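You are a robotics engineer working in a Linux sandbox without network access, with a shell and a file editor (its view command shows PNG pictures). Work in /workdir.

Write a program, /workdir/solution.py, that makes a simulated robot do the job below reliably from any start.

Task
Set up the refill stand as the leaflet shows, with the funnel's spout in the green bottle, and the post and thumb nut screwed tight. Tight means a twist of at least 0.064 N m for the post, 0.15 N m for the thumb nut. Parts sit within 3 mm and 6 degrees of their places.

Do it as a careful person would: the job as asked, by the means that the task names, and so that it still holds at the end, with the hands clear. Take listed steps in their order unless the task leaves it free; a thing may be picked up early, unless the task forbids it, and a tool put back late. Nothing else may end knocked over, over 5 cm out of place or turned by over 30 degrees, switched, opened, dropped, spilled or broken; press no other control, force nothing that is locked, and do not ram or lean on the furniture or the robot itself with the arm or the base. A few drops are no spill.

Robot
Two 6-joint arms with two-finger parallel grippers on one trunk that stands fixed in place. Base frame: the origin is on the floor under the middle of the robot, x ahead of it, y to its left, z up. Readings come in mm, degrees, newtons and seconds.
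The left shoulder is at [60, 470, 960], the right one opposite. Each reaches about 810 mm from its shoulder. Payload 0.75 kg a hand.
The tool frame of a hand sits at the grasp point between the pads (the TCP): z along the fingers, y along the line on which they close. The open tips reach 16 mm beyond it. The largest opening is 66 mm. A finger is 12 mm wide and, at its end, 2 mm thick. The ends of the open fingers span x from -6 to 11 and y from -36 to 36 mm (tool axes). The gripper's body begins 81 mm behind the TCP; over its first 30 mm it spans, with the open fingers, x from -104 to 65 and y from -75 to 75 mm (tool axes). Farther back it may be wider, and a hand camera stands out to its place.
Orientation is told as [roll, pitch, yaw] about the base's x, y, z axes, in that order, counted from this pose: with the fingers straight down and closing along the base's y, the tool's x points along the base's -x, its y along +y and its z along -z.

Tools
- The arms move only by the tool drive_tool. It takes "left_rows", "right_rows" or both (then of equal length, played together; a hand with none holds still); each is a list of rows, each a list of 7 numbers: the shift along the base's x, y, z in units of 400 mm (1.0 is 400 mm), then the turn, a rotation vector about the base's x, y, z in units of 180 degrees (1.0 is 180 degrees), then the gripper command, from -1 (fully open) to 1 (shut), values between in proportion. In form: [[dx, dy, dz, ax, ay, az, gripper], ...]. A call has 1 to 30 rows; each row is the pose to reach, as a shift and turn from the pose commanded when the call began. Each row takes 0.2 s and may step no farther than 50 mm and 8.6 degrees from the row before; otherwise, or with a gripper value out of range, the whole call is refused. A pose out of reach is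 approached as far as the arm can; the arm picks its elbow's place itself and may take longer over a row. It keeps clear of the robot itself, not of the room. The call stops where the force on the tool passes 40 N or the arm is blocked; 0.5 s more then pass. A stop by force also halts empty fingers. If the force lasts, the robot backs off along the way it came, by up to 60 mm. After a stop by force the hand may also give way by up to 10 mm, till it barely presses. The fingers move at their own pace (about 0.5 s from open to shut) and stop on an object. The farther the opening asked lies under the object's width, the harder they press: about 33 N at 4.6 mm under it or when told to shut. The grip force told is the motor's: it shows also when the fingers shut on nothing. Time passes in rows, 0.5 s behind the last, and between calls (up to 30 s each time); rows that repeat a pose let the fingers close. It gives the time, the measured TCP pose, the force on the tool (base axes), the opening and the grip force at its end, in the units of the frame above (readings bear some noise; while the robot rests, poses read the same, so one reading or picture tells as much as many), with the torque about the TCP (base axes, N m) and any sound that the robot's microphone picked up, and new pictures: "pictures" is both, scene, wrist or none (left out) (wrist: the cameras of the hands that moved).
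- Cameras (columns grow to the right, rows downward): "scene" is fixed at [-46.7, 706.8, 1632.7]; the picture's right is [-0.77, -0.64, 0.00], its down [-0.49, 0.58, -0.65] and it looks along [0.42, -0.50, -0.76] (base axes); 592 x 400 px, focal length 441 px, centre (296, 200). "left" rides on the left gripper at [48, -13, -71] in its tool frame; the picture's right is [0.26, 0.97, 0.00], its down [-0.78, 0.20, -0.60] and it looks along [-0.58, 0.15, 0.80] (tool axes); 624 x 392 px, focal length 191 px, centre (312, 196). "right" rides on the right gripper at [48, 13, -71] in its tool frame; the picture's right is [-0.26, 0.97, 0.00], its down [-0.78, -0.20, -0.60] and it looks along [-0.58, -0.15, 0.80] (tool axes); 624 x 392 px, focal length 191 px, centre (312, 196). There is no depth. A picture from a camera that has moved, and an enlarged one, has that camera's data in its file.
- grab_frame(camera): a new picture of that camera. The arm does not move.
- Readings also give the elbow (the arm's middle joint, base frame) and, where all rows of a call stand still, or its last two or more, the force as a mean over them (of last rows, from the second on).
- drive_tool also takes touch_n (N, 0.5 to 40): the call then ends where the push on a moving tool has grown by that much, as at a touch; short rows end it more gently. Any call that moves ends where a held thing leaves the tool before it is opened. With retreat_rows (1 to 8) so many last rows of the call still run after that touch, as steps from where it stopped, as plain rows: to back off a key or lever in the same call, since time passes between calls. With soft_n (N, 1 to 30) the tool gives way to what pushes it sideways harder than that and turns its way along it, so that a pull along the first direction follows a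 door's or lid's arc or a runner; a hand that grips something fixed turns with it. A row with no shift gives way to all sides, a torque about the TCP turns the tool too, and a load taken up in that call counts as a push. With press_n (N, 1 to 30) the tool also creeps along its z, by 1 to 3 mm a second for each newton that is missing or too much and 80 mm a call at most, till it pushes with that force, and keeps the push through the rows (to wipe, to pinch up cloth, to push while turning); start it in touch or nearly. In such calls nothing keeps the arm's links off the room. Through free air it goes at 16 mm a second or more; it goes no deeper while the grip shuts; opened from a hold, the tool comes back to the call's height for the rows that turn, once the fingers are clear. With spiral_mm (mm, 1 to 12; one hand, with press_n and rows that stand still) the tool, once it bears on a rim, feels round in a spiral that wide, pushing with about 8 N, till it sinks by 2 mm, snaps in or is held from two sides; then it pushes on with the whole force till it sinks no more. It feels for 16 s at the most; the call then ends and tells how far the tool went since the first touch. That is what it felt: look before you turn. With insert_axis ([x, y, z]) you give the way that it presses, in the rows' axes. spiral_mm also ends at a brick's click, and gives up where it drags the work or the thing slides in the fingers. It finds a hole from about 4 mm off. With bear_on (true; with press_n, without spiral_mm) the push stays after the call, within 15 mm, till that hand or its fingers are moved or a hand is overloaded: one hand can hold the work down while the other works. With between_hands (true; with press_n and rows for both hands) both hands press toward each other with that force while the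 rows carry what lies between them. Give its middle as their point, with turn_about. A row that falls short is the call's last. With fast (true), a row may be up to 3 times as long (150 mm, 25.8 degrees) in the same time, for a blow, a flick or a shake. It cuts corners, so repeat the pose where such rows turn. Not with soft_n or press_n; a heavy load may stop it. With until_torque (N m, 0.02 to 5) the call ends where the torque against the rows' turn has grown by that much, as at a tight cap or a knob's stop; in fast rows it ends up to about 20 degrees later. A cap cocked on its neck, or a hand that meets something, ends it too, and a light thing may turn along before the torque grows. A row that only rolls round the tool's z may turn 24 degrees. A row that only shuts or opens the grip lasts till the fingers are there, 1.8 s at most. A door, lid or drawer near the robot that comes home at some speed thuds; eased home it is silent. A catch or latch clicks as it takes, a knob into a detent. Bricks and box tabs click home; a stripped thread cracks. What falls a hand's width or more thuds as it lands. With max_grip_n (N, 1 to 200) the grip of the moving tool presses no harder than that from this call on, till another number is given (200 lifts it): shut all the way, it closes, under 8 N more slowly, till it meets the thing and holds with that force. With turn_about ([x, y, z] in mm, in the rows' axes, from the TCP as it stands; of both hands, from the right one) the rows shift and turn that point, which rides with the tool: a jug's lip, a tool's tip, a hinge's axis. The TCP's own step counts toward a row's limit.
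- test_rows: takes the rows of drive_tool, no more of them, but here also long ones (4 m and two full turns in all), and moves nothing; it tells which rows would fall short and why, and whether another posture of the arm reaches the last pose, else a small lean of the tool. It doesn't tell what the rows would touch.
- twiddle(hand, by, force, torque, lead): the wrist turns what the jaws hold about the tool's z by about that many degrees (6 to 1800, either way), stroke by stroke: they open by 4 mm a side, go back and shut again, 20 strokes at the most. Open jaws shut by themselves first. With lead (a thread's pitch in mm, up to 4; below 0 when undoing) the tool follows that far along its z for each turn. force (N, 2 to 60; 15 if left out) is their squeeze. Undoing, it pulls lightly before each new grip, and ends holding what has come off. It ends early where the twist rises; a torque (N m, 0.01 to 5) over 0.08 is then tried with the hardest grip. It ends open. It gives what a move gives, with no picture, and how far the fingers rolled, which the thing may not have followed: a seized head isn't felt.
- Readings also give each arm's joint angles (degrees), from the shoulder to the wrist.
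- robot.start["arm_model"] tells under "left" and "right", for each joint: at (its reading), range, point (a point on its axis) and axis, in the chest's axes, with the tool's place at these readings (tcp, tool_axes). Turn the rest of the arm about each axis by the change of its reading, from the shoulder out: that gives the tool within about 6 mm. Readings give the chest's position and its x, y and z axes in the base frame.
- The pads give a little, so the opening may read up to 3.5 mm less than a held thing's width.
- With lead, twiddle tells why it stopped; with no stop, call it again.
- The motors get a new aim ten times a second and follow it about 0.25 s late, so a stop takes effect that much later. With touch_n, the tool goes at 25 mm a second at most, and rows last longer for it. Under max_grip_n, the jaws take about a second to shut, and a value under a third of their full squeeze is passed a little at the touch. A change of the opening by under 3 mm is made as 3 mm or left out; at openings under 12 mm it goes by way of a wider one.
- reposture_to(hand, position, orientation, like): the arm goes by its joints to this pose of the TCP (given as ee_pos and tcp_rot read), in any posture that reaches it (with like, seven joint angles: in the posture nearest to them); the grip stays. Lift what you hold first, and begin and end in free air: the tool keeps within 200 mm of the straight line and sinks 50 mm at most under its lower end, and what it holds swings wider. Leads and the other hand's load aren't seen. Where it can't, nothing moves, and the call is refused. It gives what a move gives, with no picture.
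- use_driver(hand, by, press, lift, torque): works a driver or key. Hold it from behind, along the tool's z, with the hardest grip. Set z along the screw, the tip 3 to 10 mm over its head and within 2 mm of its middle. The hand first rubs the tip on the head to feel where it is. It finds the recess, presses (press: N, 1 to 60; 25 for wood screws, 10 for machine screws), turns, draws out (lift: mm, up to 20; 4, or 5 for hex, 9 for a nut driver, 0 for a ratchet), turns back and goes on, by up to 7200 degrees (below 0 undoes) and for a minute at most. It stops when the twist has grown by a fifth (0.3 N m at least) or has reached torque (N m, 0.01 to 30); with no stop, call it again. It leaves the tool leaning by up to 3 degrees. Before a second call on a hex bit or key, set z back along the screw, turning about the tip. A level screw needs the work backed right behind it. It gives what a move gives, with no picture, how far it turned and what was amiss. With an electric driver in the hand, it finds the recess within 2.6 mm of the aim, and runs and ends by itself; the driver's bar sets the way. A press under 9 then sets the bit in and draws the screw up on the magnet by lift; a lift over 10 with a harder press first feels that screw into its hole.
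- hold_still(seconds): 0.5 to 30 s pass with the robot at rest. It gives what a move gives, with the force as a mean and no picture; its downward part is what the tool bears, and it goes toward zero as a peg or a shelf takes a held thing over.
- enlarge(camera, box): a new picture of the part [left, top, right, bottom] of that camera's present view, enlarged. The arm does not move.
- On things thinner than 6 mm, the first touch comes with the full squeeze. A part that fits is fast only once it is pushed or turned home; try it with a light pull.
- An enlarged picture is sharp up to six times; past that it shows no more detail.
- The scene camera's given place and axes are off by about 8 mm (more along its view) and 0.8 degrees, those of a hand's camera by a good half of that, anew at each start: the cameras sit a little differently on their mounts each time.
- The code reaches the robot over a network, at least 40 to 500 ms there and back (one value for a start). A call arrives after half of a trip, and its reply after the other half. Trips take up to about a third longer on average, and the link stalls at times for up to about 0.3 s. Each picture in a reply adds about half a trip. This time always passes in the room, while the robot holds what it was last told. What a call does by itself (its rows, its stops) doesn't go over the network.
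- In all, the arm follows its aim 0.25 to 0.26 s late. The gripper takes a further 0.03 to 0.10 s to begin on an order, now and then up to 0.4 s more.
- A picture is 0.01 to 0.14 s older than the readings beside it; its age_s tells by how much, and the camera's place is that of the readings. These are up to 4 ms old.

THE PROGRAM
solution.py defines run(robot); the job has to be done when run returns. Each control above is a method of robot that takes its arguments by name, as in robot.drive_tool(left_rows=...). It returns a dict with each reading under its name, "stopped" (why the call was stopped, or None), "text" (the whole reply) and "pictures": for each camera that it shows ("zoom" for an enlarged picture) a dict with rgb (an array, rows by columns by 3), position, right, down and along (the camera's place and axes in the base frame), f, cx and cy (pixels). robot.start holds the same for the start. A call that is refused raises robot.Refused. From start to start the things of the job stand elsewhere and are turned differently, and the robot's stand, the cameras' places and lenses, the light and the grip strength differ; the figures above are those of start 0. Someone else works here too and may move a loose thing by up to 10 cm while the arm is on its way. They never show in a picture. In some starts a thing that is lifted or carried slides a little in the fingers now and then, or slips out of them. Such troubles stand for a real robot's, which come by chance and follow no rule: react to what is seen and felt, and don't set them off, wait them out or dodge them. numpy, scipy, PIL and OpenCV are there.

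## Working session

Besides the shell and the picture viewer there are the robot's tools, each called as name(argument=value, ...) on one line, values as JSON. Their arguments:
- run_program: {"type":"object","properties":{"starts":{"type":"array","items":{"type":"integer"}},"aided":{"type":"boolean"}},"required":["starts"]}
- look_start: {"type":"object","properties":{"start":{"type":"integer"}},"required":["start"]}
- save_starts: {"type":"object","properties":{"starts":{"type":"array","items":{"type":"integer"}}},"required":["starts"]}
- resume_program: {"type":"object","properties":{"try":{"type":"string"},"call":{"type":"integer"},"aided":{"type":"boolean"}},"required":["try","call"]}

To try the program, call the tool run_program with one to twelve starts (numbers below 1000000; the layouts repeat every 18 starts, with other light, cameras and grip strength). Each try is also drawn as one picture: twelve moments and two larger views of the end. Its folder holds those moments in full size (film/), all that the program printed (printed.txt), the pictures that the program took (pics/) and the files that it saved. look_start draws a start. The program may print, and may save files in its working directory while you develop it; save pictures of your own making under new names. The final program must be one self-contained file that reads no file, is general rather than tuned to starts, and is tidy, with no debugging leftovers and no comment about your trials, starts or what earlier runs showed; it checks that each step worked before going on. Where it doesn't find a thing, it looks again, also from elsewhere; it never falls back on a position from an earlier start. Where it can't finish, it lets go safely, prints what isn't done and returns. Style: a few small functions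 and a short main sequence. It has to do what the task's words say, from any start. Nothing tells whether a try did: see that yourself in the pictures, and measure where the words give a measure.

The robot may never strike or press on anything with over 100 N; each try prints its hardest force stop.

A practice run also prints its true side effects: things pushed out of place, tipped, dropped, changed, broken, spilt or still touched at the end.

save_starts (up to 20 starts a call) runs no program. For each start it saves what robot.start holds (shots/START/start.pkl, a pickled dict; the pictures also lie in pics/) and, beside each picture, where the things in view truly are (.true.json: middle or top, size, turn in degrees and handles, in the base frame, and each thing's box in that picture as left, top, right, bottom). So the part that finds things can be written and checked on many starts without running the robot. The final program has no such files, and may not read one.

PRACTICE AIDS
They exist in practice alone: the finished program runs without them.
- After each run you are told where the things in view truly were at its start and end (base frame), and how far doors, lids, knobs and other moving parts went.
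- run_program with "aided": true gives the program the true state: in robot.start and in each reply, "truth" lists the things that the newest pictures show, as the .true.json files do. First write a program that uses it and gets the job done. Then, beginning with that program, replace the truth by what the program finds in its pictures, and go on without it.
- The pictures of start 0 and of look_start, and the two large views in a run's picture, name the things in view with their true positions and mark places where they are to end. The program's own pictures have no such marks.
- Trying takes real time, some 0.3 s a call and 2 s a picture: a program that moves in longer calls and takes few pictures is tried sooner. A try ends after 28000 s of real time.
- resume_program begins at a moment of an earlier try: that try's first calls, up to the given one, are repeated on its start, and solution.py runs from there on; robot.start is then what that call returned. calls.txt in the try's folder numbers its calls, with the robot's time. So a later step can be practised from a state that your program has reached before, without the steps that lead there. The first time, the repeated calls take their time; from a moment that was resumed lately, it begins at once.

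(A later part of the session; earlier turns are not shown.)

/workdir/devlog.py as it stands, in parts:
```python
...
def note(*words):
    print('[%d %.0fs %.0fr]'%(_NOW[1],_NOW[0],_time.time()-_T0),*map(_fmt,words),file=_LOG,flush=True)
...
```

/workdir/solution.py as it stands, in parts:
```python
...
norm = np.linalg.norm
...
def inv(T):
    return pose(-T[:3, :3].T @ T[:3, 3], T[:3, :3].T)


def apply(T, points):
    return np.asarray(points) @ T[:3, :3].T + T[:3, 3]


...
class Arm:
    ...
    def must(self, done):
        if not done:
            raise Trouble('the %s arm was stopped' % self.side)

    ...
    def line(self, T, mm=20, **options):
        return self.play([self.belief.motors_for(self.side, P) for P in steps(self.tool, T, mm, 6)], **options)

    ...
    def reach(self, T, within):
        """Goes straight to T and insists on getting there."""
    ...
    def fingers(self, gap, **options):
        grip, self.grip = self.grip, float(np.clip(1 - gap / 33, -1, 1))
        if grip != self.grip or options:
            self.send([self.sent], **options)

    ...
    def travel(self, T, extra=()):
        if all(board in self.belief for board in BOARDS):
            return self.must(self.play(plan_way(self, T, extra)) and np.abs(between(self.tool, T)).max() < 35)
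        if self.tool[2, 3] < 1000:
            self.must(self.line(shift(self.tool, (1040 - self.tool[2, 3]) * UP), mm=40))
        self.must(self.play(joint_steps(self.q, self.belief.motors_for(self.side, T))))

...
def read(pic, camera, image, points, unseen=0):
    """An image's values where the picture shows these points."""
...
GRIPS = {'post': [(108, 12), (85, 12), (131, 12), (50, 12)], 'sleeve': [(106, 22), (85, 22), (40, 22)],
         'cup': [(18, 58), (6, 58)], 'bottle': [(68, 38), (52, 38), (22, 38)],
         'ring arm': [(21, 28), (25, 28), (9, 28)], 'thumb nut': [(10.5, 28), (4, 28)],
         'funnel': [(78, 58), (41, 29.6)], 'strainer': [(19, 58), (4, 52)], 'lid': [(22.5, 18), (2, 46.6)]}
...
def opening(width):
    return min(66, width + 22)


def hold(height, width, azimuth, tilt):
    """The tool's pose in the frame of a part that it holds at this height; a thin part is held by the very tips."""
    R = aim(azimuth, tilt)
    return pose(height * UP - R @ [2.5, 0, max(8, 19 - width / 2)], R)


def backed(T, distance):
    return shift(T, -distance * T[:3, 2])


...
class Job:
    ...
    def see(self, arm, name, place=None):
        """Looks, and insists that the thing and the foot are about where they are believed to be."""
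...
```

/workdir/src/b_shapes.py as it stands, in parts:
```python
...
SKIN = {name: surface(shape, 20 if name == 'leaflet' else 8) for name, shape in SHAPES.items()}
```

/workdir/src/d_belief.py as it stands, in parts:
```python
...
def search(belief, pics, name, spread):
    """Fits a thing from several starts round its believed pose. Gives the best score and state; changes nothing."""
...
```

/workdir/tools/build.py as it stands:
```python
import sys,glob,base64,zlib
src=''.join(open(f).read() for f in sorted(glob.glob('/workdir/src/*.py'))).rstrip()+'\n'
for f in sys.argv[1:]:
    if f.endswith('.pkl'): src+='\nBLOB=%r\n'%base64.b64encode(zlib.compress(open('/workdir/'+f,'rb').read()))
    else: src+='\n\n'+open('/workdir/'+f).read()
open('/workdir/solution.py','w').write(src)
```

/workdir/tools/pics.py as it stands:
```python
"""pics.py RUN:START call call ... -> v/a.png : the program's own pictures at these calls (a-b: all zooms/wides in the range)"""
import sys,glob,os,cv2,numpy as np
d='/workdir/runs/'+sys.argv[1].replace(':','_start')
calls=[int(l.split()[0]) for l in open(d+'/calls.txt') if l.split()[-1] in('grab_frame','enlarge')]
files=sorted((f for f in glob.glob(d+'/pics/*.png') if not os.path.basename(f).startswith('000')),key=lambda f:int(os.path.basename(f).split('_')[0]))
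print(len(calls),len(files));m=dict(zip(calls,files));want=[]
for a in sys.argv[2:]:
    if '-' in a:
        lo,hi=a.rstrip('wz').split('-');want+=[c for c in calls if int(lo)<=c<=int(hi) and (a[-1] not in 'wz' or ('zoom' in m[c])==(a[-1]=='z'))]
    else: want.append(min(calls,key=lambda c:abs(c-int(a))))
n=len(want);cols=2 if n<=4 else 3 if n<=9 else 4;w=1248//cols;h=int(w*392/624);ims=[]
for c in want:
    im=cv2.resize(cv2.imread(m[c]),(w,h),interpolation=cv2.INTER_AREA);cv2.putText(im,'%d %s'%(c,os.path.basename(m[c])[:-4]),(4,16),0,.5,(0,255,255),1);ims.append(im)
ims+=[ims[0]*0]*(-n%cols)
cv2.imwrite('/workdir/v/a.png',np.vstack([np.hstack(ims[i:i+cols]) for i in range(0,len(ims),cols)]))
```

```bash
cd /workdir && export OMP_NUM_THREADS=1 && python3 tools/pics.py 048:133 505-545 && cp v/a.png v/b.png && python3 tools/pics.py 048:137 445-485 && sed -n 508,532p runs/048_start133/calls.txt | awk '{printf "%s:%s:%s ",$1,$2,substr($4,1,5)}'; echo; sed -n 448,470p runs/048_start137/calls.txt | awk '{printf "%s:%s:%s ",$1,$2,substr($4,1,5)}'
```

```text
231 231
222 222
508:858.6:drive 509:859.9:hold_ 510:860.3:grab_ 511:861.1:enlar 512:871.5:drive 513:872.9:hold_ 514:873.3:grab_ 515:873.9:enlar 516:876.4:drive 517:877.8:hold_ 518:878.2:grab_ 519:878.8:enlar 520:881.1:drive 521:882.5:drive 522:883.9:hold_ 523:885.8:drive 524:887.2:hold_ 525:887.6:grab_ 526:888.2:enlar 527:891.6:drive 528:892.8:repos 529:894.2:hold_ 530:895.6:hold_ 531:896.7:drive 532:898.2:hold_ 
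448:628.8:hold_ 449:629.0:grab_ 450:629.3:enlar 451:638.0:drive 452:639.2:hold_ 453:639.4:grab_ 454:639.7:enlar 455:641.9:drive 456:642.9:drive 457:644.1:hold_ 458:644.3:grab_ 459:644.5:enlar 460:646.4:drive 461:647.5:drive 462:648.6:drive 463:649.7:hold_ 464:651.6:drive 465:652.5:repos 466:653.6:hold_ 467:654.8:hold_ 468:655.7:drive 469:656.9:hold_ 470:658.0:drive 
```

View /workdir/v/b.png

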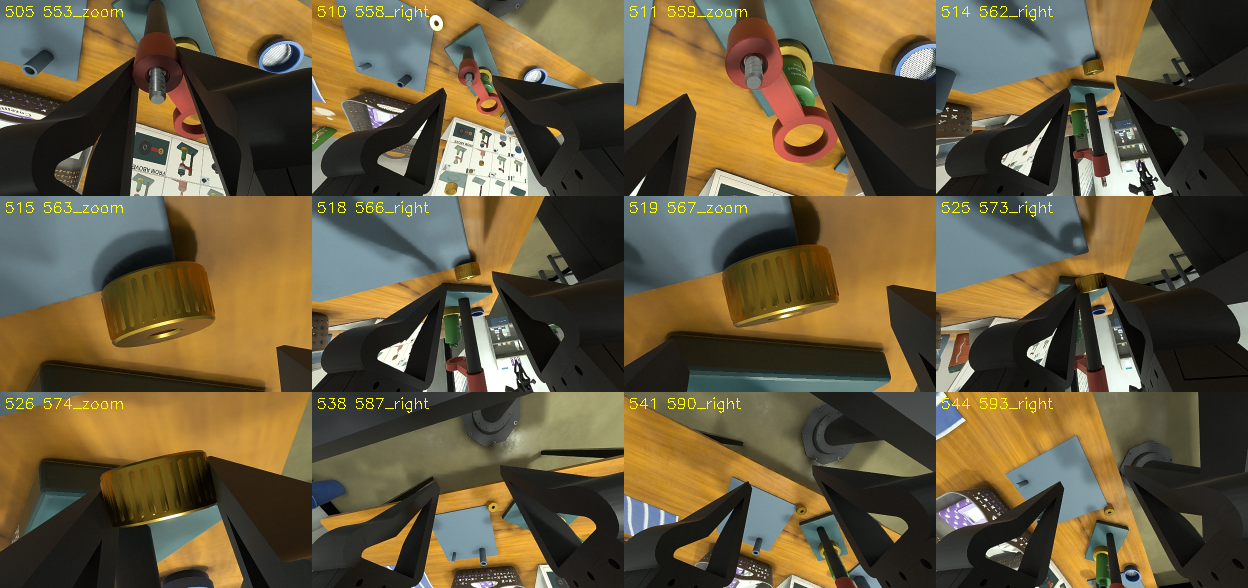

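View /workdir/v/a.png

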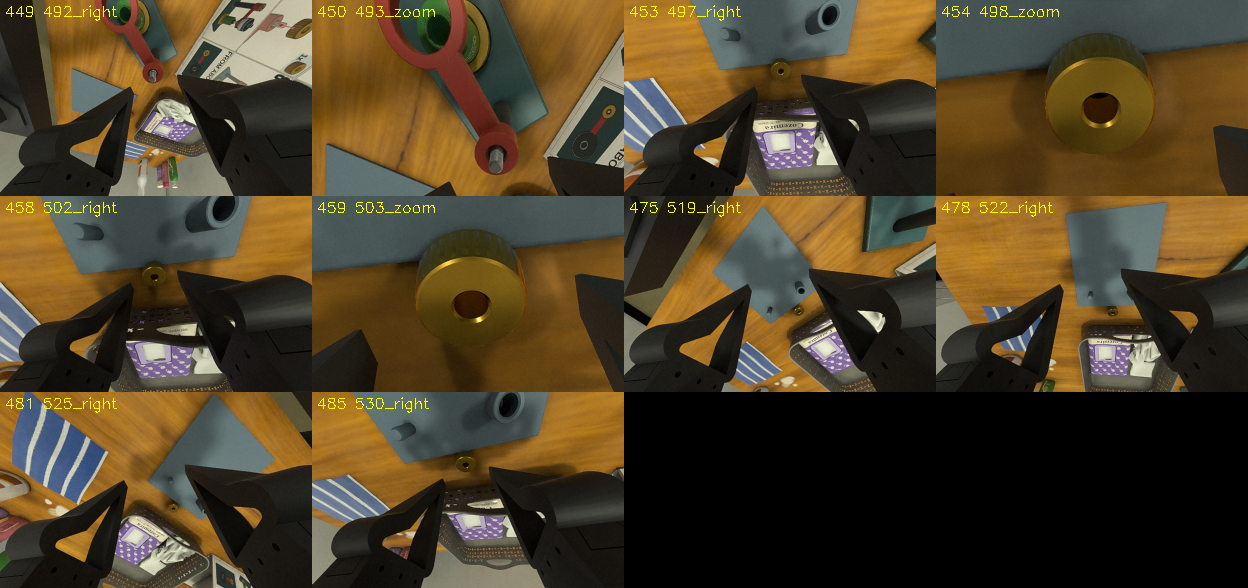

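```bash
cd /workdir && cat > e.py <<'EOF'
from tools.sub import sub
sub('h',"""        \"\"\"Brings the open fingers round a thing, looking twice on the way.\"\"\"
        arm.fingers(opening(width))
        arm.travel(backed(self.belief[name] @ grasp, 50), extra)
        for back in (22, 0):
            self.see(arm, name)
            arm.reach(backed(self.belief[name] @ grasp, back), 1.2)
""","""        \"\"\"Brings the open fingers round a thing from clear of it, looking and lining up twice on the way.\"\"\"
        clear = np.clip(26 - apply(inv(grasp), SKIN[name])[:, 2].min(), 50, 75)
        arm.fingers(opening(width))
        arm.travel(backed(self.belief[name] @ grasp, clear), extra)
        for start, end in (clear, 22), (22, 0):
            self.see(arm, name)
            goal = self.belief[name] @ grasp
            note('aside by', name, start, (inv(goal) @ arm.tool)[:3, 3])
            if norm((inv(goal) @ arm.tool)[:2, 3]) > 6:
                arm.must(arm.line(backed(goal, start)))
            arm.reach(backed(goal, end), 1.2)
""")
EOF
python3 e.py && python3 tools/build.py devlog.py && cat > t81.py <<'EOF'
g={};exec(open('/workdir/solution.py').read().split('import pickle')[0],g)
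globals().update(g)
for n in GRIPS:
    print(n,SKIN[n][:,2].max(),[[round(float(np.clip(26-apply(inv(hold(h,w,0,t)),SKIN[n])[:,2].min(),50,75))) for t in (0,30,60,90)] for h,w in GRIPS[n]])
EOF
python3 t81.py; cat src/b_shapes.py | sed -n 1,70p
```

```text
post 166.0 [[71, 65, 50, 50], [75, 75, 56, 50], [50, 50, 50, 50], [75, 75, 74, 50]]
sleeve 118.0 [[50, 50, 50, 50], [51, 52, 50, 50], [75, 75, 66, 50]]
cup 24.0 [[50, 50, 50, 50], [50, 50, 52, 50]]
bottle 92.0 [[50, 50, 50, 50], [58, 57, 50, 50], [75, 75, 63, 50]]
ring arm 30.0 [[50, 50, 50, 50], [50, 50, 50, 50], [50, 50, 50, 50]]
thumb nut 14.0 [[50, 50, 50, 50], [50, 50, 50, 50]]
funnel 84.0 [[50, 50, 50, 50], [61, 70, 65, 50]]
strainer 21.0 [[50, 50, 50, 50], [50, 50, 52, 50]]
lid 28.0 [[50, 50, 50, 50], [50, 50, 50, 50]]
# ---------------------------------------------------------------- the shapes of the things and of the hand

TABLE, BOARD = 750., 6.
STUD, RECESS = -50., 28.


def lathe(*profile, x=0., y=0.):
    """A body of revolution; the profile is a run of (radius, height)."""
    return 'lathe', np.array([x, y, 0.]), np.array(profile, float)


def box(x0, x1, y0, y1, z0, z1, bevel=0.5):
    return 'box', np.array([[x0, y0, z0], [x1, y1, z1]], float), bevel


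SHAPES = {
    'post board': [box(-95, 95, -105, 105, 0, 6, 2.4),
                   lathe((12, 6), (10.4, 6), (10.4, 50.4), (7.4, 50.8), (7.4, 6), x=-45, y=65)],
    'funnel board': [box(-105, 105, -105, 105, 0, 6, 2.4),
                     lathe((22, 6), (20.2, 6), (20.2, 61.3), (15.4, 61.3), (15.4, 6), x=55, y=60)],
    'leaflet': [box(0, 1.5, -210, 210, 0, 297)],
    'foot': [box(-85, 85, -50, 50, 0, 16, 1.8),
             lathe((6, 16.5), (3.9, 16.5), (3.9, 29.3), (3, 30.3), (0, 30.3), x=STUD),
             lathe((40, 16), (31.3, 16), (29.8, 14.5), (29.8, 10), (0, 10), x=RECESS)],
    'post': [lathe((0, 0), (6, 0), (6, 143.4), (5.4, 144), (4, 144), (4, 165), (3, 166), (0, 166))],
    'sleeve': [lathe((6.5, 0), (11, 0), (11, 117.4), (10.4, 118), (7.5, 118), (6.5, 117), (6.5, 0))],
    'cup': [lathe((0, 0), (28, 0), (29, 1), (29, 23.3), (28.3, 24), (20.9, 24), (19.6, 22.7), (19.6, 4), (0, 4))],
    'bottle': [lathe((0, 0), (17, 0), (19, 2), (19, 78.5), (18.6, 79.9), (9.7, 80.2), (9.7, 92), (7.9, 91.7),
                     (7.9, 70), (0, 70))],
    'ring arm': [lathe((6.4, 0), (13.3, 0), (14, 0.7), (14, 29.4), (13.4, 30), (6.4, 29.5), (6.4, 0)),
                 lathe((15.5, 0), (23, 0), (23, 10), (15.5, 10), (15.5, 0), x=RECESS - STUD),
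                 box(12, 57, -8, 8, 0, 11.3)],
    'thumb nut': [lathe((4.3, 0), (14, 0), (14, 13.2), (13.2, 14), (5.1, 14), (4.3, 13.2), (4.3, 0))],
    'funnel': [lathe((0, 0), (3.8, 0), (4.6, 22), (14.8, 38), (14.8, 46), (16.8, 46), (29, 70), (29, 84),
                     (26.6, 83.5), (26.6, 70.3), (13, 48), (0, 30))],
    'strainer': [lathe((0, 0), (25, 0), (26.1, 1.1), (26.1, 9.5), (29, 9.5), (29, 21), (25, 21), (23.9, 19.9),
                       (23.9, 2), (22, 2), (22, 1), (0, 1))],
    'lid': [lathe((0, 0), (23.3, 0), (23.3, 7.4), (29, 7.4), (29, 9.4), (28.6, 9.8), (6.7, 9.8), (6.7, 17.2), (9, 17.2),
                  (9, 27), (8, 28), (0, 28))],
}
BOARDS = 'post board', 'funnel board'

FINGER_EDGES = np.array([[(-1.6, -0.07, 16), (-23, 5.85, -45)], [(-1.6, -0.07, 16), (8.4, 0, 16.1)],
                         [(8.15, 2.03, 16), (14.2, 15.11, -14)]])
FINGER = [np.array([(-2, 0, 16), (8.5, 0, 16), (8.5, 2, 16), (-2, 2, 16), (-23.5, 5.8, -46), (15.5, 17, -18),
                    (17.5, 5, -46), (-17, 5, -70), (17.5, 5, -62)]),
          np.array([(15.5, 16, -16), (17.5, 30, -24), (18.5, 38, -32), (18.5, 39, -42), (18.5, 30, -62),
                    (17.5, 5, -62), (-17, 5, -70), (-17, 35, -38)])]
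PALM = [np.array(list(itertools.product(*span)), float) for span in (
    [(-24, 34), (-76, 76), (-101, -78)], [(-115, 0), (-25, 25), (-140, -93)], [(30, 66), (-26, 26), (-90, -63)],
    [(-40, 40), (-40, 40), (-230, -95)])]


def surface(shape, step):
    """Points all over a shape, about step apart."""
    out = []
    for kind, a, b in shape:
        if kind == 'box':
            out += itertools.product(*(np.linspace(lo, hi, int((hi - lo) / step) + 2) for lo, hi in a.T))
            continue
        for p, q in zip(b, b[1:]):
            for r, z in np.linspace(p, q, int(norm(q - p) / step) + 1, endpoint=False):
                around = np.linspace(0, 2 * np.pi, 4 * int(1.6 * r / step + 1), endpoint=False)
                out += list(a + np.c_[r * np.cos(around), r * np.sin(around), z + 0 * around])
    return np.array(out)


SKIN = {name: surface(shape, 20 if name == 'leaflet' else 8) for name, shape in SHAPES.items()}
```

run_program(starts=[142,143,144,145,146,147,148,149,150,151,152,153], aided=true)

```text
start 142: the program ran to its end; ended at 1469 s after 922 calls; force stops 0; side effects: none; picture: runs/050_start142/film.png
truly, at the start (base frame, mm): stand foot middle [378.0, -69.0, 765.0], turned 17.0 degrees; spacer sleeve middle [417.0, -333.0, 815.0], turned -90.0 degrees; ring arm middle [352.0, -247.0, 771.0], turned -91.0 degrees; bottle cup middle [331.0, 291.0, 766.0], turned 8.0 degrees; refill bottle middle [421.0, 15.0, 780.0], turned -165.0 degrees; funnel middle [271.0, 170.0, 798.0], turned -2.0 degrees; strainer middle [295.0, 59.0, 765.0], turned -109.0 degrees; funnel lid middle [423.0, 258.0, 770.0], turned 71.0 degrees; post middle [416.0, -233.0, 839.0], turned -90.0 degrees; thumb nut middle [341.0, -342.0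, 763.0], turned -27.0 degrees; funnel board middle [350.0, 175.0, 781.0], turned -90.0 degrees; refill stand leaflet middle [663.0, 68.0, 883.0], turned -90.0 degrees; post board middle [352.0, -279.0, 775.0], turned -90.0 degrees; crumpled wet wipe middle [594.0, -226.0, 762.0], its own corners [[528.0, -187.0, 778.0], [560.0, -263.0, 753.0], [630.0, -280.0, 770.0], [619.0, -183.0, 753.0]], 54% lying open
truly, at the end (base frame, mm): stand foot middle [361.0, -49.0, 765.0], turned 46.0 degrees; spacer sleeve middle [327.0, -85.0, 825.0], turned -102.0 degrees; ring arm middle [356.0, -53.0, 899.0], turned 46.0 degrees; bottle cup middle [381.0, -29.0, 772.0], turned -126.0 degrees; refill bottle middle [381.0, -30.0, 810.0], turned 38.0 degrees; funnel middle [381.0, -29.0, 886.0], turned -70.0 degrees; strainer middle [381.0, -30.0, 928.0], turned 132.0 degrees; funnel lid middle [381.0, -30.0, 946.0], turned 92.0 degrees; post middle [326.0, -85.0, 849.0], turned -9.0 degrees; thumb nut middle [326.0, -85.0, 921.0], turned 154.0 degrees; post board middle [351.0, -279.0, 775.0], turned -90.0 degrees; funnel board middle [350.0, 175.0, 781.0], turned -90.0 degrees
Trying again: the strainer is not where it was.
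The stand is set up.

start 143: the program ran to its end; ended at 1526 s after 1007 calls; force stops 0; side effects: none; picture: runs/050_start143/film.png
truly, at the start (base frame, mm): stand foot middle [436.0, -14.0, 765.0], turned -23.0 degrees; spacer sleeve middle [448.0, -311.0, 815.0], turned -99.0 degrees; ring arm middle [315.0, -341.0, 770.0], turned -29.0 degrees; bottle cup middle [323.0, 316.0, 768.0], turned 81.0 degrees; refill bottle middle [459.0, 305.0, 802.0], turned -105.0 degrees; funnel middle [507.0, 165.0, 770.0], turned -106.0 degrees; strainer middle [352.0, 115.0, 766.0], turned 110.0 degrees; funnel lid middle [378.0, 225.0, 770.0], turned -88.0 degrees; post middle [464.0, -213.0, 839.0], turned -99.0 degrees; thumb nut middle [512.0, -189.0, 762.0], turned -86.0 degrees; post board middle [392.0, -247.0, 775.0], turned -99.0 degrees; funnel board middle [382.0, 225.0, 781.0], turned -88.0 degrees; crumpled wet wipe middle [644.0, -176.0, 762.0], its own corners [[578.0, -137.0, 778.0], [610.0, -213.0, 753.0], [680.0, -230.0, 770.0], [669.0, -133.0, 753.0]], 54% lying open; refill stand leaflet middle [692.0, 123.0, 883.0], turned -91.0 degrees; fresh wet wipe middle [690.0, -291.0, 760.0], its own corners [[614.0, -272.0, 760.0], [615.0, -310.0, 760.0], [765.0, -310.0, 760.0], [764.0, -272.0, 760.0]], 65% lying open; pack of wet wipes middle [690.0, -292.0, 759.0]
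truly, at the end (base frame, mm): stand foot middle [363.0, -15.0, 765.0], turned 46.0 degrees; spacer sleeve middle [328.0, -51.0, 825.0], turned 69.0 degrees; ring arm middle [358.0, -20.0, 899.0], turned 46.0 degrees; bottle cup middle [382.0, 5.0, 772.0], turned 141.0 degrees; refill bottle middle [381.0, 5.0, 810.0], turned -120.0 degrees; funnel middle [382.0, 4.0, 886.0], turned 166.0 degrees; strainer middle [381.0, 5.0, 928.0], turned 37.0 degrees; funnel lid middle [381.0, 5.0, 946.0], turned 167.0 degrees; post middle [328.0, -51.0, 849.0], turned -100.0 degrees; thumb nut middle [328.0, -51.0, 921.0], turned -52.0 degrees; post board middle [392.0, -247.0, 775.0], turned -99.0 degrees; funnel board middle [379.0, 226.0, 781.0], turned -88.0 degrees
truly, parts that move: hand lotion flip lid turns from 0 (shut) to 150 (open) degrees: -0 at the start, -0 to -0 on the way, -0 at the end; spray bottle trigger turns from 0 (shut) to 20 (open) degrees: -0 at the start, -0 to -0 on the way, -0 at the end; foot talc flip lid turns from 0 (shut) to 150 (open) degrees: -0 at the start, -0 to -0 on the way, -0 at the end
Trying again: no hand can bring the thumb nut to its place.
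The stand is set up.

start 144: the program ran to its end; ended at 1285 s after 1028 calls; force stops 0; side effects: none; picture: runs/050_start144/film.png
truly, at the start (base frame, mm): stand foot middle [476.0, -78.0, 765.0], turned -34.0 degrees; spacer sleeve middle [511.0, -396.0, 815.0], turned -101.0 degrees; ring arm middle [440.0, -267.0, 771.0], turned -13.0 degrees; bottle cup middle [358.0, 284.0, 767.0], turned 124.0 degrees; refill bottle middle [444.0, 252.0, 802.0], turned 10.0 degrees; funnel middle [495.0, 86.0, 798.0], turned 38.0 degrees; strainer middle [523.0, 261.0, 766.0], turned 59.0 degrees; funnel lid middle [364.0, 82.0, 770.0], turned -75.0 degrees; post middle [530.0, -298.0, 839.0], turned -101.0 degrees; thumb nut middle [350.0, -367.0, 763.0], turned 123.0 degrees; funnel board middle [446.0, 177.0, 781.0], turned -85.0 degrees; post board middle [458.0, -330.0, 775.0], turned -101.0 degrees; refill stand leaflet middle [731.0, 194.0, 883.0], turned -80.0 degrees
truly, at the end (base frame, mm): stand foot middle [423.0, -76.0, 765.0], turned 55.0 degrees; spacer sleeve middle [394.0, -116.0, 825.0], turned -131.0 degrees; ring arm middle [419.0, -81.0, 899.0], turned 54.0 degrees; bottle cup middle [440.0, -53.0, 772.0], turned 146.0 degrees; refill bottle middle [440.0, -53.0, 810.0], turned -167.0 degrees; funnel middle [439.0, -54.0, 886.0], turned 27.0 degrees; strainer middle [439.0, -53.0, 928.0], turned 96.0 degrees; funnel lid middle [440.0, -53.0, 946.0], turned -125.0 degrees; post middle [394.0, -116.0, 849.0], turned 37.0 degrees; thumb nut middle [394.0, -116.0, 921.0], turned -89.0 degrees; post board middle [458.0, -330.0, 775.0], turned -101.0 degrees
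The stand is set up.

start 145: the program ran to its end; ended at 1296 s after 935 calls; force stops 0; side effects: none; picture: runs/050_start145/film.png
truly, at the start (base frame, mm): stand foot middle [484.0, -81.0, 765.0], turned 158.0 degrees; spacer sleeve middle [516.0, -389.0, 815.0], turned -99.0 degrees; ring arm middle [444.0, -339.0, 771.0], turned -93.0 degrees; bottle cup middle [371.0, 215.0, 768.0], turned -91.0 degrees; refill bottle middle [480.0, 250.0, 802.0], turned 12.0 degrees; funnel middle [546.0, 91.0, 792.0], turned 68.0 degrees; strainer middle [540.0, 174.0, 766.0], turned 171.0 degrees; funnel lid middle [433.0, 155.0, 770.0], turned -91.0 degrees; post middle [532.0, -290.0, 839.0], turned -99.0 degrees; thumb nut middle [378.0, -223.0, 763.0], turned -72.0 degrees; funnel board middle [437.0, 155.0, 781.0], turned -91.0 degrees; post board middle [461.0, -324.0, 775.0], turned -99.0 degrees; refill stand leaflet middle [729.0, 151.0, 883.0], turned -96.0 degrees
truly, at the end (base frame, mm): stand foot middle [413.0, -112.0, 765.0], turned 129.0 degrees; ring arm middle [417.0, -117.0, 899.0], turned 129.0 degrees; bottle cup middle [395.0, -91.0, 772.0], turned 129.0 degrees; refill bottle middle [395.0, -91.0, 810.0], turned -152.0 degrees; funnel middle [395.0, -91.0, 886.0], turned 63.0 degrees; strainer middle [394.0, -91.0, 928.0], turned 85.0 degrees; funnel lid middle [394.0, -91.0, 946.0], turned 177.0 degrees; thumb nut middle [445.0, -151.0, 921.0], turned -12.0 degrees; post board middle [459.0, -327.0, 775.0], turned -99.0 degrees
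truly, parts that move: foot talc flip lid turns from 0 (shut) to 150 (open) degrees: -0 at the start, -0 to -0 on the way, -0 at the end
The stand is set up.

start 146: the program ran to its end; ended at 1206 s after 903 calls; force stops 0; side effects: none; picture: runs/050_start146/film.png
truly, at the start (base frame, mm): stand foot middle [392.0, -19.0, 765.0], turned -180.0 degrees; spacer sleeve middle [480.0, -275.0, 815.0], turned -87.0 degrees; ring arm middle [342.0, -280.0, 771.0], turned 99.0 degrees; bottle cup middle [325.0, 374.0, 768.0], turned -87.0 degrees; refill bottle middle [400.0, 364.0, 802.0], turned -177.0 degrees; funnel middle [472.0, 256.0, 798.0], turned 82.0 degrees; strainer middle [317.0, 188.0, 766.0], turned -34.0 degrees; funnel lid middle [483.0, 159.0, 769.0], turned -29.0 degrees; post middle [476.0, -175.0, 839.0], turned -87.0 degrees; thumb nut middle [316.0, -175.0, 763.0], turned -110.0 degrees; post board middle [413.0, -223.0, 775.0], turned -87.0 degrees; funnel board middle [377.0, 273.0, 781.0], turned -93.0 degrees; crumpled wet wipe middle [644.0, -126.0, 762.0], its own corners [[578.0, -87.0, 778.0], [610.0, -163.0, 753.0], [680.0, -180.0, 770.0], [669.0, -83.0, 753.0]], 54% lying open; refill stand leaflet middle [671.0, 287.0, 883.0], turned -94.0 degrees; fresh wet wipe middle [690.0, -241.0, 760.0], its own corners [[614.0, -222.0, 760.0], [615.0, -260.0, 760.0], [765.0, -260.0, 760.0], [764.0, -222.0, 760.0]], 65% lying open
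truly, at the end (base frame, mm): stand foot middle [342.0, -68.0, 765.0], turned 173.0 degrees; spacer sleeve middle [392.0, -74.0, 825.0], turned -4.0 degrees; ring arm middle [348.0, -70.0, 899.0], turned 175.0 degrees; bottle cup middle [314.0, -66.0, 772.0], turned 161.0 degrees; refill bottle middle [314.0, -66.0, 810.0], turned -86.0 degrees; funnel middle [314.0, -67.0, 886.0], turned 66.0 degrees; strainer middle [314.0, -68.0, 928.0], turned 157.0 degrees; funnel lid middle [314.0, -68.0, 946.0], turned 45.0 degrees; post middle [391.0, -74.0, 849.0], turned -91.0 degrees; thumb nut middle [391.0, -74.0, 921.0], turned -159.0 degrees; funnel board middle [377.0, 273.0, 781.0], turned -93.0 degrees; post board middle [412.0, -224.0, 775.0], turned -87.0 degrees
truly, parts that move: hand lotion flip lid turns from 0 (shut) to 150 (open) degrees: -0 at the start, -0 to -0 on the way, -0 at the end
Trying again: the thumb nut is not where it was.
The stand is set up.

start 147: the program ran to its end; ended at 1203 s after 874 calls; force stops 0; side effects: none; picture: runs/050_start147/film.png
truly, at the start (base frame, mm): stand foot middle [296.0, -90.0, 765.0], turned 168.0 degrees; spacer sleeve middle [363.0, -364.0, 815.0], turned -84.0 degrees; ring arm middle [285.0, -246.0, 771.0], turned 82.0 degrees; bottle cup middle [247.0, 281.0, 767.0], turned -167.0 degrees; refill bottle middle [326.0, 208.0, 802.0], turned -74.0 degrees; funnel middle [362.0, 78.0, 798.0], turned -116.0 degrees; strainer middle [267.0, 83.0, 766.0], turned 137.0 degrees; funnel lid middle [241.0, 194.0, 770.0], turned 82.0 degrees; post middle [352.0, -265.0, 839.0], turned -84.0 degrees; thumb nut middle [272.0, -406.0, 763.0], turned 124.0 degrees; funnel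 board middle [280.0, 171.0, 781.0], turned -84.0 degrees; refill stand leaflet middle [583.0, 141.0, 883.0], turned -85.0 degrees; post board middle [292.0, -317.0, 775.0], turned -84.0 degrees; crumpled wet wipe middle [544.0, -226.0, 762.0], its own corners [[478.0, -187.0, 778.0], [510.0, -263.0, 753.0], [580.0, -280.0, 770.0], [569.0, -183.0, 753.0]], 54% lying open; fresh wet wipe middle [589.0, -341.0, 760.0], its own corners [[514.0, -323.0, 760.0], [514.0, -360.0, 760.0], [664.0, -360.0, 760.0], [664.0, -322.0, 760.0]], 65% lying open; pack of wet wipes middle [590.0, -342.0, 759.0]
truly, at the end (base frame, mm): stand foot middle [299.0, -93.0, 765.0], turned 166.0 degrees; spacer sleeve middle [348.0, -104.0, 825.0], turned 21.0 degrees; ring arm middle [305.0, -95.0, 899.0], turned 167.0 degrees; bottle cup middle [272.0, -87.0, 772.0], turned -74.0 degrees; refill bottle middle [272.0, -87.0, 810.0], turned 145.0 degrees; funnel middle [271.0, -87.0, 886.0], turned 163.0 degrees; strainer middle [271.0, -87.0, 928.0], turned 100.0 degrees; funnel lid middle [271.0, -88.0, 946.0], turned -148.0 degrees; post middle [347.0, -104.0, 849.0], turned 178.0 degrees; thumb nut middle [347.0, -104.0, 921.0], turned 116.0 degrees; post board middle [292.0, -317.0, 775.0], turned -84.0 degrees; funnel board middle [280.0, 171.0, 781.0], turned -84.0 degrees
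truly, parts that move: elbow rub flip lid turns from 0 (shut) to 150 (open) degrees: -0 at the start, -0 to -0 on the way, -0 at the end; night lotion flip lid turns from 0 (shut) to 150 (open) degrees: -0 at the start, -0 to -0 on the way, -0 at the end
The stand is set up.

start 148: the program ran to its end; ended at 1165 s after 868 calls; force stops 0; side effects: none; picture: runs/050_start148/film.png
truly, at the start (base frame, mm): stand foot middle [462.0, -84.0, 765.0], turned 41.0 degrees; spacer sleeve middle [500.0, -361.0, 815.0], turned -90.0 degrees; ring arm middle [395.0, -384.0, 771.0], turned 100.0 degrees; bottle cup middle [346.0, 281.0, 768.0], turned -90.0 degrees; refill bottle middle [430.0, 270.0, 802.0], turned -113.0 degrees; funnel middle [524.0, 119.0, 771.0], turned -67.0 degrees; strainer middle [337.0, 131.0, 766.0], turned -90.0 degrees; funnel lid middle [400.0, 189.0, 770.0], turned -90.0 degrees; post middle [500.0, -261.0, 839.0], turned -90.0 degrees; thumb nut middle [348.0, -248.0, 763.0], turned 85.0 degrees; funnel board middle [404.0, 189.0, 781.0], turned -90.0 degrees; post board middle [435.0, -307.0, 775.0], turned -90.0 degrees; crumpled wet wipe middle [694.0, -226.0, 762.0], its own corners [[628.0, -187.0, 778.0], [660.0, -263.0, 753.0], [730.0, -280.0, 770.0], [719.0, -183.0, 753.0]], 54% lying open; refill stand leaflet middle [753.0, 172.0, 883.0], turned -90.0 degrees
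truly, at the end (base frame, mm): stand foot middle [444.0, -69.0, 765.0], turned 47.0 degrees; spacer sleeve middle [409.0, -106.0, 825.0], turned 47.0 degrees; ring arm middle [439.0, -74.0, 899.0], turned 46.0 degrees; bottle cup middle [464.0, -49.0, 772.0], turned 145.0 degrees; refill bottle middle [464.0, -50.0, 810.0], turned -10.0 degrees; funnel middle [464.0, -50.0, 886.0], turned -52.0 degrees; strainer middle [464.0, -50.0, 928.0], turned -36.0 degrees; funnel lid middle [464.0, -50.0, 946.0], turned 23.0 degrees; post middle [409.0, -105.0, 849.0], turned 126.0 degrees; thumb nut middle [409.0, -105.0, 921.0], turned 165.0 degrees; post board middle [435.0, -307.0, 775.0], turned -90.0 degrees; funnel board middle [404.0, 189.0, 781.0], turned -90.0 degrees
truly, parts that move: foot talc flip lid turns from 0 (shut) to 150 (open) degrees: -0 at the start, -0 to -0 on the way, -0 at the end
The stand is set up.

start 149: the program ran to its end; ended at 1826 s after 1173 calls; force stops 4, the hardest at 40 N; side effects: none; picture: runs/050_start149/film.png
truly, at the start (base frame, mm): stand foot middle [398.0, -156.0, 765.0], turned 98.0 degrees; spacer sleeve middle [428.0, -443.0, 815.0], turned -94.0 degrees; ring arm middle [272.0, -489.0, 770.0], turned -84.0 degrees; bottle cup middle [296.0, 172.0, 768.0], turned -107.0 degrees; refill bottle middle [398.0, 243.0, 769.0], turned -2.0 degrees; funnel middle [474.0, 13.0, 770.0], turned -108.0 degrees; strainer middle [281.0, -31.0, 766.0], turned -94.0 degrees; funnel lid middle [351.0, 76.0, 770.0], turned -91.0 degrees; post middle [434.0, -343.0, 839.0], turned -94.0 degrees; thumb nut middle [349.0, -383.0, 763.0], turned 112.0 degrees; funnel board middle [354.0, 76.0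, 781.0], turned -91.0 degrees; post board middle [366.0, -384.0, 775.0], turned -94.0 degrees; refill stand leaflet middle [627.0, 69.0, 883.0], turned -87.0 degrees; crumpled wet wipe middle [594.0, -326.0, 762.0], its own corners [[528.0, -287.0, 778.0], [560.0, -363.0, 753.0], [630.0, -380.0, 770.0], [619.0, -283.0, 753.0]], 54% lying open
truly, at the end (base frame, mm): stand foot middle [330.0, -170.0, 765.0], turned 99.0 degrees; spacer sleeve middle [338.0, -220.0, 825.0], turned 37.0 degrees; ring arm middle [331.0, -177.0, 899.0], turned 99.0 degrees; bottle cup middle [326.0, -143.0, 772.0], turned 20.0 degrees; refill bottle middle [326.0, -143.0, 810.0], turned -157.0 degrees; funnel middle [326.0, -142.0, 886.0], turned -158.0 degrees; strainer middle [326.0, -142.0, 928.0], turned -165.0 degrees; funnel lid middle [327.0, -141.0, 946.0], turned -37.0 degrees; post middle [338.0, -220.0, 849.0], turned 23.0 degrees; thumb nut middle [338.0, -220.0, 921.0], turned 154.0 degrees; post board middle [369.0, -356.0, 775.0], turned -76.0 degrees
Trying again: the post is not where it was.
Trying again: the post is not gripped.
Trying again: something is in the way of the right hand.
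Trying again: the post is not found.
Trying again: the right arm was stopped.
Trying again: the right arm was stopped.
Trying again: something is in the way of the right hand.
Trying again: the post is not gripped.
Trying again: the post is not where it was.
The stand is set up.

start 150: the program ran to its end; ended at 1326 s after 949 calls; force stops 0; side effects: none; picture: runs/050_start150/film.png
truly, at the start (base frame, mm): stand foot middle [364.0, -51.0, 765.0], turned 91.0 degrees; spacer sleeve middle [421.0, -344.0, 815.0], turned -81.0 degrees; ring arm middle [302.0, -418.0, 769.0], turned -40.0 degrees; bottle cup middle [280.0, 263.0, 768.0], turned 48.0 degrees; refill bottle middle [501.0, 253.0, 769.0], turned 84.0 degrees; funnel middle [409.0, 163.0, 798.0], turned 128.0 degrees; strainer middle [243.0, 137.0, 766.0], turned 92.0 degrees; funnel lid middle [319.0, 177.0, 770.0], turned -93.0 degrees; post middle [406.0, -245.0, 839.0], turned -81.0 degrees; thumb nut middle [255.0, -247.0, 763.0], turned 34.0 degrees; funnel board middle [323.0, 177.0, 781.0], turned -93.0 degrees; post board middle [348.0, -299.0, 775.0], turned -81.0 degrees; refill stand leaflet middle [629.0, 109.0, 883.0], turned -98.0 degrees; crumpled wet wipe middle [594.0, -226.0, 762.0], its own corners [[528.0, -187.0, 778.0], [560.0, -263.0, 753.0], [630.0, -280.0, 770.0], [619.0, -183.0, 753.0]], 54% lying open; fresh wet wipe middle [639.0, -341.0, 760.0], its own corners [[564.0, -323.0, 760.0], [564.0, -360.0, 760.0], [714.0, -360.0, 760.0], [714.0, -322.0, 760.0]], 65% lying open; pack of wet wipes middle [640.0, -342.0, 759.0]
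truly, at the end (base frame, mm): stand foot middle [364.0, -51.0, 765.0], turned 91.0 degrees; spacer sleeve middle [365.0, -102.0, 825.0], turned -111.0 degrees; ring arm middle [364.0, -58.0, 899.0], turned 91.0 degrees; bottle cup middle [364.0, -23.0, 772.0], turned -32.0 degrees; refill bottle middle [364.0, -23.0, 810.0], turned -104.0 degrees; funnel middle [364.0, -24.0, 886.0], turned 175.0 degrees; strainer middle [364.0, -24.0, 928.0], turned -150.0 degrees; funnel lid middle [365.0, -24.0, 946.0], turned -51.0 degrees; thumb nut middle [364.0, -101.0, 921.0], turned 163.0 degrees; post board middle [348.0, -299.0, 775.0], turned -81.0 degrees; funnel board middle [323.0, 177.0, 781.0], turned -93.0 degrees
The stand is set up.

start 151: the program ran to its end; ended at 1364 s after 976 calls; force stops 0; side effects: none; picture: runs/050_start151/film.png
truly, at the start (base frame, mm): stand foot middle [491.0, -38.0, 765.0], turned 31.0 degrees; spacer sleeve middle [558.0, -328.0, 815.0], turned -89.0 degrees; ring arm middle [456.0, -349.0, 771.0], turned -172.0 degrees; bottle cup middle [433.0, 317.0, 768.0], turned 169.0 degrees; refill bottle middle [512.0, 332.0, 802.0], turned 34.0 degrees; funnel middle [561.0, 135.0, 798.0], turned -158.0 degrees; strainer middle [403.0, 114.0, 765.0], turned 91.0 degrees; funnel lid middle [481.0, 231.0, 770.0], turned -86.0 degrees; post middle [556.0, -228.0, 839.0], turned -89.0 degrees; thumb nut middle [392.0, -178.0, 762.0], turned 5.0 degrees; post board middle [492.0, -274.0, 775.0], turned -89.0 degrees; funnel board middle [485.0, 231.0, 781.0], turned -86.0 degrees; crumpled wet wipe middle [744.0, -176.0, 762.0], its own corners [[678.0, -137.0, 778.0], [710.0, -213.0, 753.0], [780.0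, -230.0, 770.0], [769.0, -133.0, 753.0]], 54% lying open
truly, at the end (base frame, mm): stand foot middle [457.0, -55.0, 765.0], turned 47.0 degrees; spacer sleeve middle [423.0, -92.0, 825.0], turned 15.0 degrees; ring arm middle [453.0, -60.0, 899.0], turned 47.0 degrees; bottle cup middle [476.0, -35.0, 772.0], turned 19.0 degrees; refill bottle middle [476.0, -34.0, 810.0], turned -94.0 degrees; funnel middle [477.0, -36.0, 886.0], turned -2.0 degrees; strainer middle [477.0, -36.0, 928.0], turned 33.0 degrees; funnel lid middle [478.0, -36.0, 946.0], turned -163.0 degrees; post middle [423.0, -92.0, 849.0], turned -80.0 degrees; thumb nut middle [423.0, -92.0, 921.0], turned -30.0 degrees; post board middle [492.0, -274.0, 775.0], turned -89.0 degrees
Trying again: the right arm was stopped.
Trying again: the left arm was stopped.
The stand is set up.

start 152: the program ran to its end; ended at 1300 s after 858 calls; force stops 0; side effects: none; picture: runs/050_start152/film.png
truly, at the start (base frame, mm): stand foot middle [362.0, -123.0, 765.0], turned 131.0 degrees; spacer sleeve middle [414.0, -421.0, 815.0], turned -79.0 degrees; ring arm middle [337.0, -426.0, 771.0], turned 88.0 degrees; bottle cup middle [258.0, 226.0, 768.0], turned -14.0 degrees; refill bottle middle [477.0, 240.0, 769.0], turned 99.0 degrees; funnel middle [486.0, 133.0, 768.0], turned 24.0 degrees; strainer middle [322.0, 61.0, 766.0], turned -80.0 degrees; funnel lid middle [324.0, 148.0, 770.0], turned -80.0 degrees; post middle [396.0, -323.0, 839.0], turned -79.0 degrees; thumb nut middle [413.0, -373.0, 763.0], turned -153.0 degrees; funnel board middle [328.0, 149.0, 781.0], turned -80.0 degrees; refill stand leaflet middle [638.0, 105.0, 883.0], turned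 -92.0 degrees; post board middle [340.0, -379.0, 775.0], turned -79.0 degrees; crumpled wet wipe middle [594.0, -276.0, 762.0], its own corners [[528.0, -237.0, 778.0], [560.0, -313.0, 753.0], [630.0, -330.0, 770.0], [619.0, -233.0, 753.0]], 54% lying open; fresh wet wipe middle [639.0, -391.0, 760.0], its own corners [[564.0, -373.0, 760.0], [564.0, -410.0, 760.0], [714.0, -410.0, 760.0], [714.0, -372.0, 760.0]], 65% lying open; pack of wet wipes middle [640.0, -392.0, 759.0]
truly, at the end (base frame, mm): stand foot middle [362.0, -123.0, 765.0], turned 131.0 degrees; spacer sleeve middle [395.0, -161.0, 825.0], turned 52.0 degrees; ring arm middle [366.0, -128.0, 899.0], turned 132.0 degrees; bottle cup middle [345.0, -102.0, 772.0], turned 69.0 degrees; refill bottle middle [345.0, -102.0, 810.0], turned -75.0 degrees; funnel middle [343.0, -103.0, 886.0], turned -107.0 degrees; strainer middle [343.0, -104.0, 928.0], turned -16.0 degrees; funnel lid middle [342.0, -104.0, 946.0], turned -50.0 degrees; post middle [395.0, -161.0, 849.0], turned 99.0 degrees; thumb nut middle [395.0, -161.0, 921.0], turned -170.0 degrees; post board middle [341.0, -378.0, 775.0], turned -80.0 degrees
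truly, parts that move: night lotion flip lid turns from 0 (shut) to 150 (open) degrees: -0 at the start, -0 to -0 on the way, -0 at the end; elbow rub flip lid turns from 0 (shut) to 150 (open) degrees: -0 at the start, -0 to -0 on the way, -0 at the end; hand lotion flip lid turns from 0 (shut) to 150 (open) degrees: -0 at the start, -0 to -0 on the way, -0 at the end
Trying again: the ring arm is not where it was.
The stand is set up.

start 153: the program ran to its end; ended at 1424 s after 1032 calls; force stops 0; side effects: none; picture: runs/050_start153/film.png
truly, at the start (base frame, mm): stand foot middle [442.0, 4.0, 765.0], turned 23.0 degrees; spacer sleeve middle [484.0, -263.0, 815.0], turned -80.0 degrees; ring arm middle [402.0, -301.0, 771.0], turned 129.0 degrees; bottle cup middle [319.0, 319.0, 768.0], turned 95.0 degrees; refill bottle middle [497.0, 308.0, 802.0], turned -87.0 degrees; funnel middle [442.0, 223.0, 798.0], turned -155.0 degrees; strainer middle [337.0, 132.0, 766.0], turned -90.0 degrees; funnel lid middle [315.0, 223.0, 770.0], turned -89.0 degrees; post middle [467.0, -165.0, 839.0], turned -80.0 degrees; thumb nut middle [308.0, -268.0, 762.0], turned 180.0 degrees; post board middle [411.0, -220.0, 775.0], turned -80.0 degrees; funnel board middle [385.0, 223.0, 781.0], turned -96.0 degrees; crumpled wet wipe middle [644.0, -176.0, 762.0], its own corners [[578.0, -137.0, 778.0], [610.0, -213.0, 753.0], [680.0, -230.0, 770.0], [669.0, -133.0, 753.0]], 54% lying open; refill stand leaflet middle [677.0, 248.0, 883.0], turned -95.0 degrees
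truly, at the end (base frame, mm): stand foot middle [386.0, -6.0, 765.0], turned 47.0 degrees; spacer sleeve middle [351.0, -42.0, 825.0], turned 53.0 degrees; ring arm middle [381.0, -11.0, 899.0], turned 47.0 degrees; bottle cup middle [405.0, 13.0, 772.0], turned -53.0 degrees; refill bottle middle [405.0, 13.0, 810.0], turned 15.0 degrees; funnel middle [405.0, 14.0, 886.0], turned 91.0 degrees; strainer middle [406.0, 14.0, 928.0], turned -154.0 degrees; funnel lid middle [406.0, 14.0, 946.0], turned 3.0 degrees; thumb nut middle [351.0, -43.0, 921.0], turned 19.0 degrees; funnel board middle [385.0, 223.0, 781.0], turned -96.0 degrees; post board middle [410.0, -220.0, 775.0], turned -80.0 degrees
truly, parts that move: hand lotion flip lid turns from 0 (shut) to 150 (open) degrees: -0 at the start, -0 to -0 on the way, -0 at the end
The stand is set up.
```

```bash
cd /workdir && export OMP_NUM_THREADS=1 && grep -n "TROUBLE\|STOPPED\|STEP\|SOUND" runs/050_start149/log.txt | cut -c1-170 | head -60; for s in $(seq 142 153); do echo -n "$s: "; grep "ring miss" runs/050_start$s/log.txt | awk '{printf "%s ",$NF}'; echo; done; cat runs/050_start*/log.txt | grep "aside by" | python3 -c "
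import sys,re,numpy as np
v=[]
for l in sys.stdin:
    m=re.search(r'aside by (.*?) ([\d.]+) \[(.*)\]',l);a=np.array(m[3].split(),float);v.append((float(m[2]),np.hypot(*a[:2]),-a[2]-float(m[2])))
v=np.array(v)
for k,w in (('first',v[v[:,0]>30]),('second',v[v[:,0]<30])): print(k,len(w),np.percentile(w[:,1],[50,90,99,100]),np.percentile(w[:,2],[0,1,10,50,90,100]))
"
```

```text
1:[2 2s 1r] STEP survey table
33:[42 85s 584r] STEP position foot
52:[68 116s 627r] STEP mount post
78:[110 194s 813r] TROUBLE the post is not where it was post
96:[125 217s 964r] STEP mount post
105:[141 267s 1026r] STOPPED drive_tool stopped in row 1 (right hand): the force on the tool passed its limit at 40 N (the readings are from after the stop); the commande
108:[143 268s 1028r] TROUBLE the post is not gripped post
124:[158 287s 1078r] STEP mount post
139:[169 331s 1122r] TROUBLE something is in the way of the right hand None
178:[215 433s 1299r] TROUBLE the post is not found post
205:[244 496s 1388r] STEP mount post
216:[254 530s 1421r] STOPPED drive_tool stopped in row 3 (right hand): the force on the tool passed its limit at 40 N (the readings are from after the stop); the commande
219:[255 531s 1421r] TROUBLE the right arm was stopped None
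235:[270 550s 1456r] STEP mount post
247:[281 584s 1491r] STOPPED drive_tool stopped in row 3 (right hand): the force on the tool passed its limit at 40 N (the readings are from after the stop); the commande
250:[282 584s 1492r] TROUBLE the right arm was stopped None
277:[312 633s 1560r] STEP mount post
290:[322 669s 1594r] TROUBLE something is in the way of the right hand None
306:[337 688s 1622r] STEP mount post
322:[351 723s 1663r] STOPPED drive_tool stopped in row 1 (right hand): the force on the tool passed its limit at 40 N (the readings are from after the stop); the commande
325:[353 725s 1665r] TROUBLE the post is not gripped post
341:[368 744s 1691r] STEP mount post
392:[416 816s 1769r] TROUBLE the post is not where it was post
408:[431 837s 1797r] STEP mount post
456:[474 913s 1879r] STEP screw post
554:[602 1060s 2027r] STEP mount sleeve
641:[666 1145s 2139r] STEP mount cup
687:[712 1213s 2219r] STEP mount bottle
732:[756 1277s 2304r] STEP mount ring arm
787:[807 1346s 2389r] STEP mount thumb nut
828:[849 1400s 2451r] STEP screw thumb nut
974:[1019 1612s 2828r] STEP mount funnel
1040:[1077 1694s 2912r] STEP mount strainer
1080:[1117 1748s 2979r] STEP mount lid
1124:[1161 1807s 3056r] STEP inspect stand
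142: -0.55 -0.68 0.17 0.43 0.51 0.44 0.48 0.52 0.55 0.38 
143: 0.79 -0.56 -0.91 0.08 0.13 -0.00 -0.04 -0.09 -0.13 0.01 
144: 0.40 0.06 -0.24 -0.24 -0.31 -0.40 -0.40 -0.82 0.13 0.08 
145: -0.23 0.01 0.08 0.13 0.11 0.12 0.11 0.19 0.11 0.28 
146: 0.32 0.49 -0.48 -0.44 -0.52 -0.60 0.30 0.84 0.21 0.41 
147: 2.16 0.62 -1.02 0.23 0.20 0.27 0.20 0.53 0.37 0.31 
148: -1.02 -0.30 -0.13 -0.00 0.03 0.10 0.03 0.01 -0.10 -0.15 
149: -1.17 -0.35 0.02 0.16 0.23 0.32 0.48 0.36 0.43 0.25 
150: -2.24 0.05 0.33 0.42 0.39 0.47 0.53 0.51 0.62 0.24 
151: 2.61 -0.53 -0.75 -0.10 -0.00 0.09 0.11 -0.03 -0.10 -0.18 
152: -1.65 0.75 0.84 -0.00 -0.08 0.04 0.25 -0.15 -0.08 0.12 
153: -0.46 -0.72 0.21 0.09 -0.82 0.99 0.05 -0.07 -0.11 -0.11 -0.03 0.41 0.43 
first 158 [ 2.87134596  8.64528823 15.60676701 20.24159332] [-15.27   -12.9398  -7.05     0.76     5.638   24.72  ]
second 157 [0.74094534 1.28590359 5.58542679 8.88642223] [-16.82   -11.5328  -1.574   -0.32     0.83     2.55  ]
```

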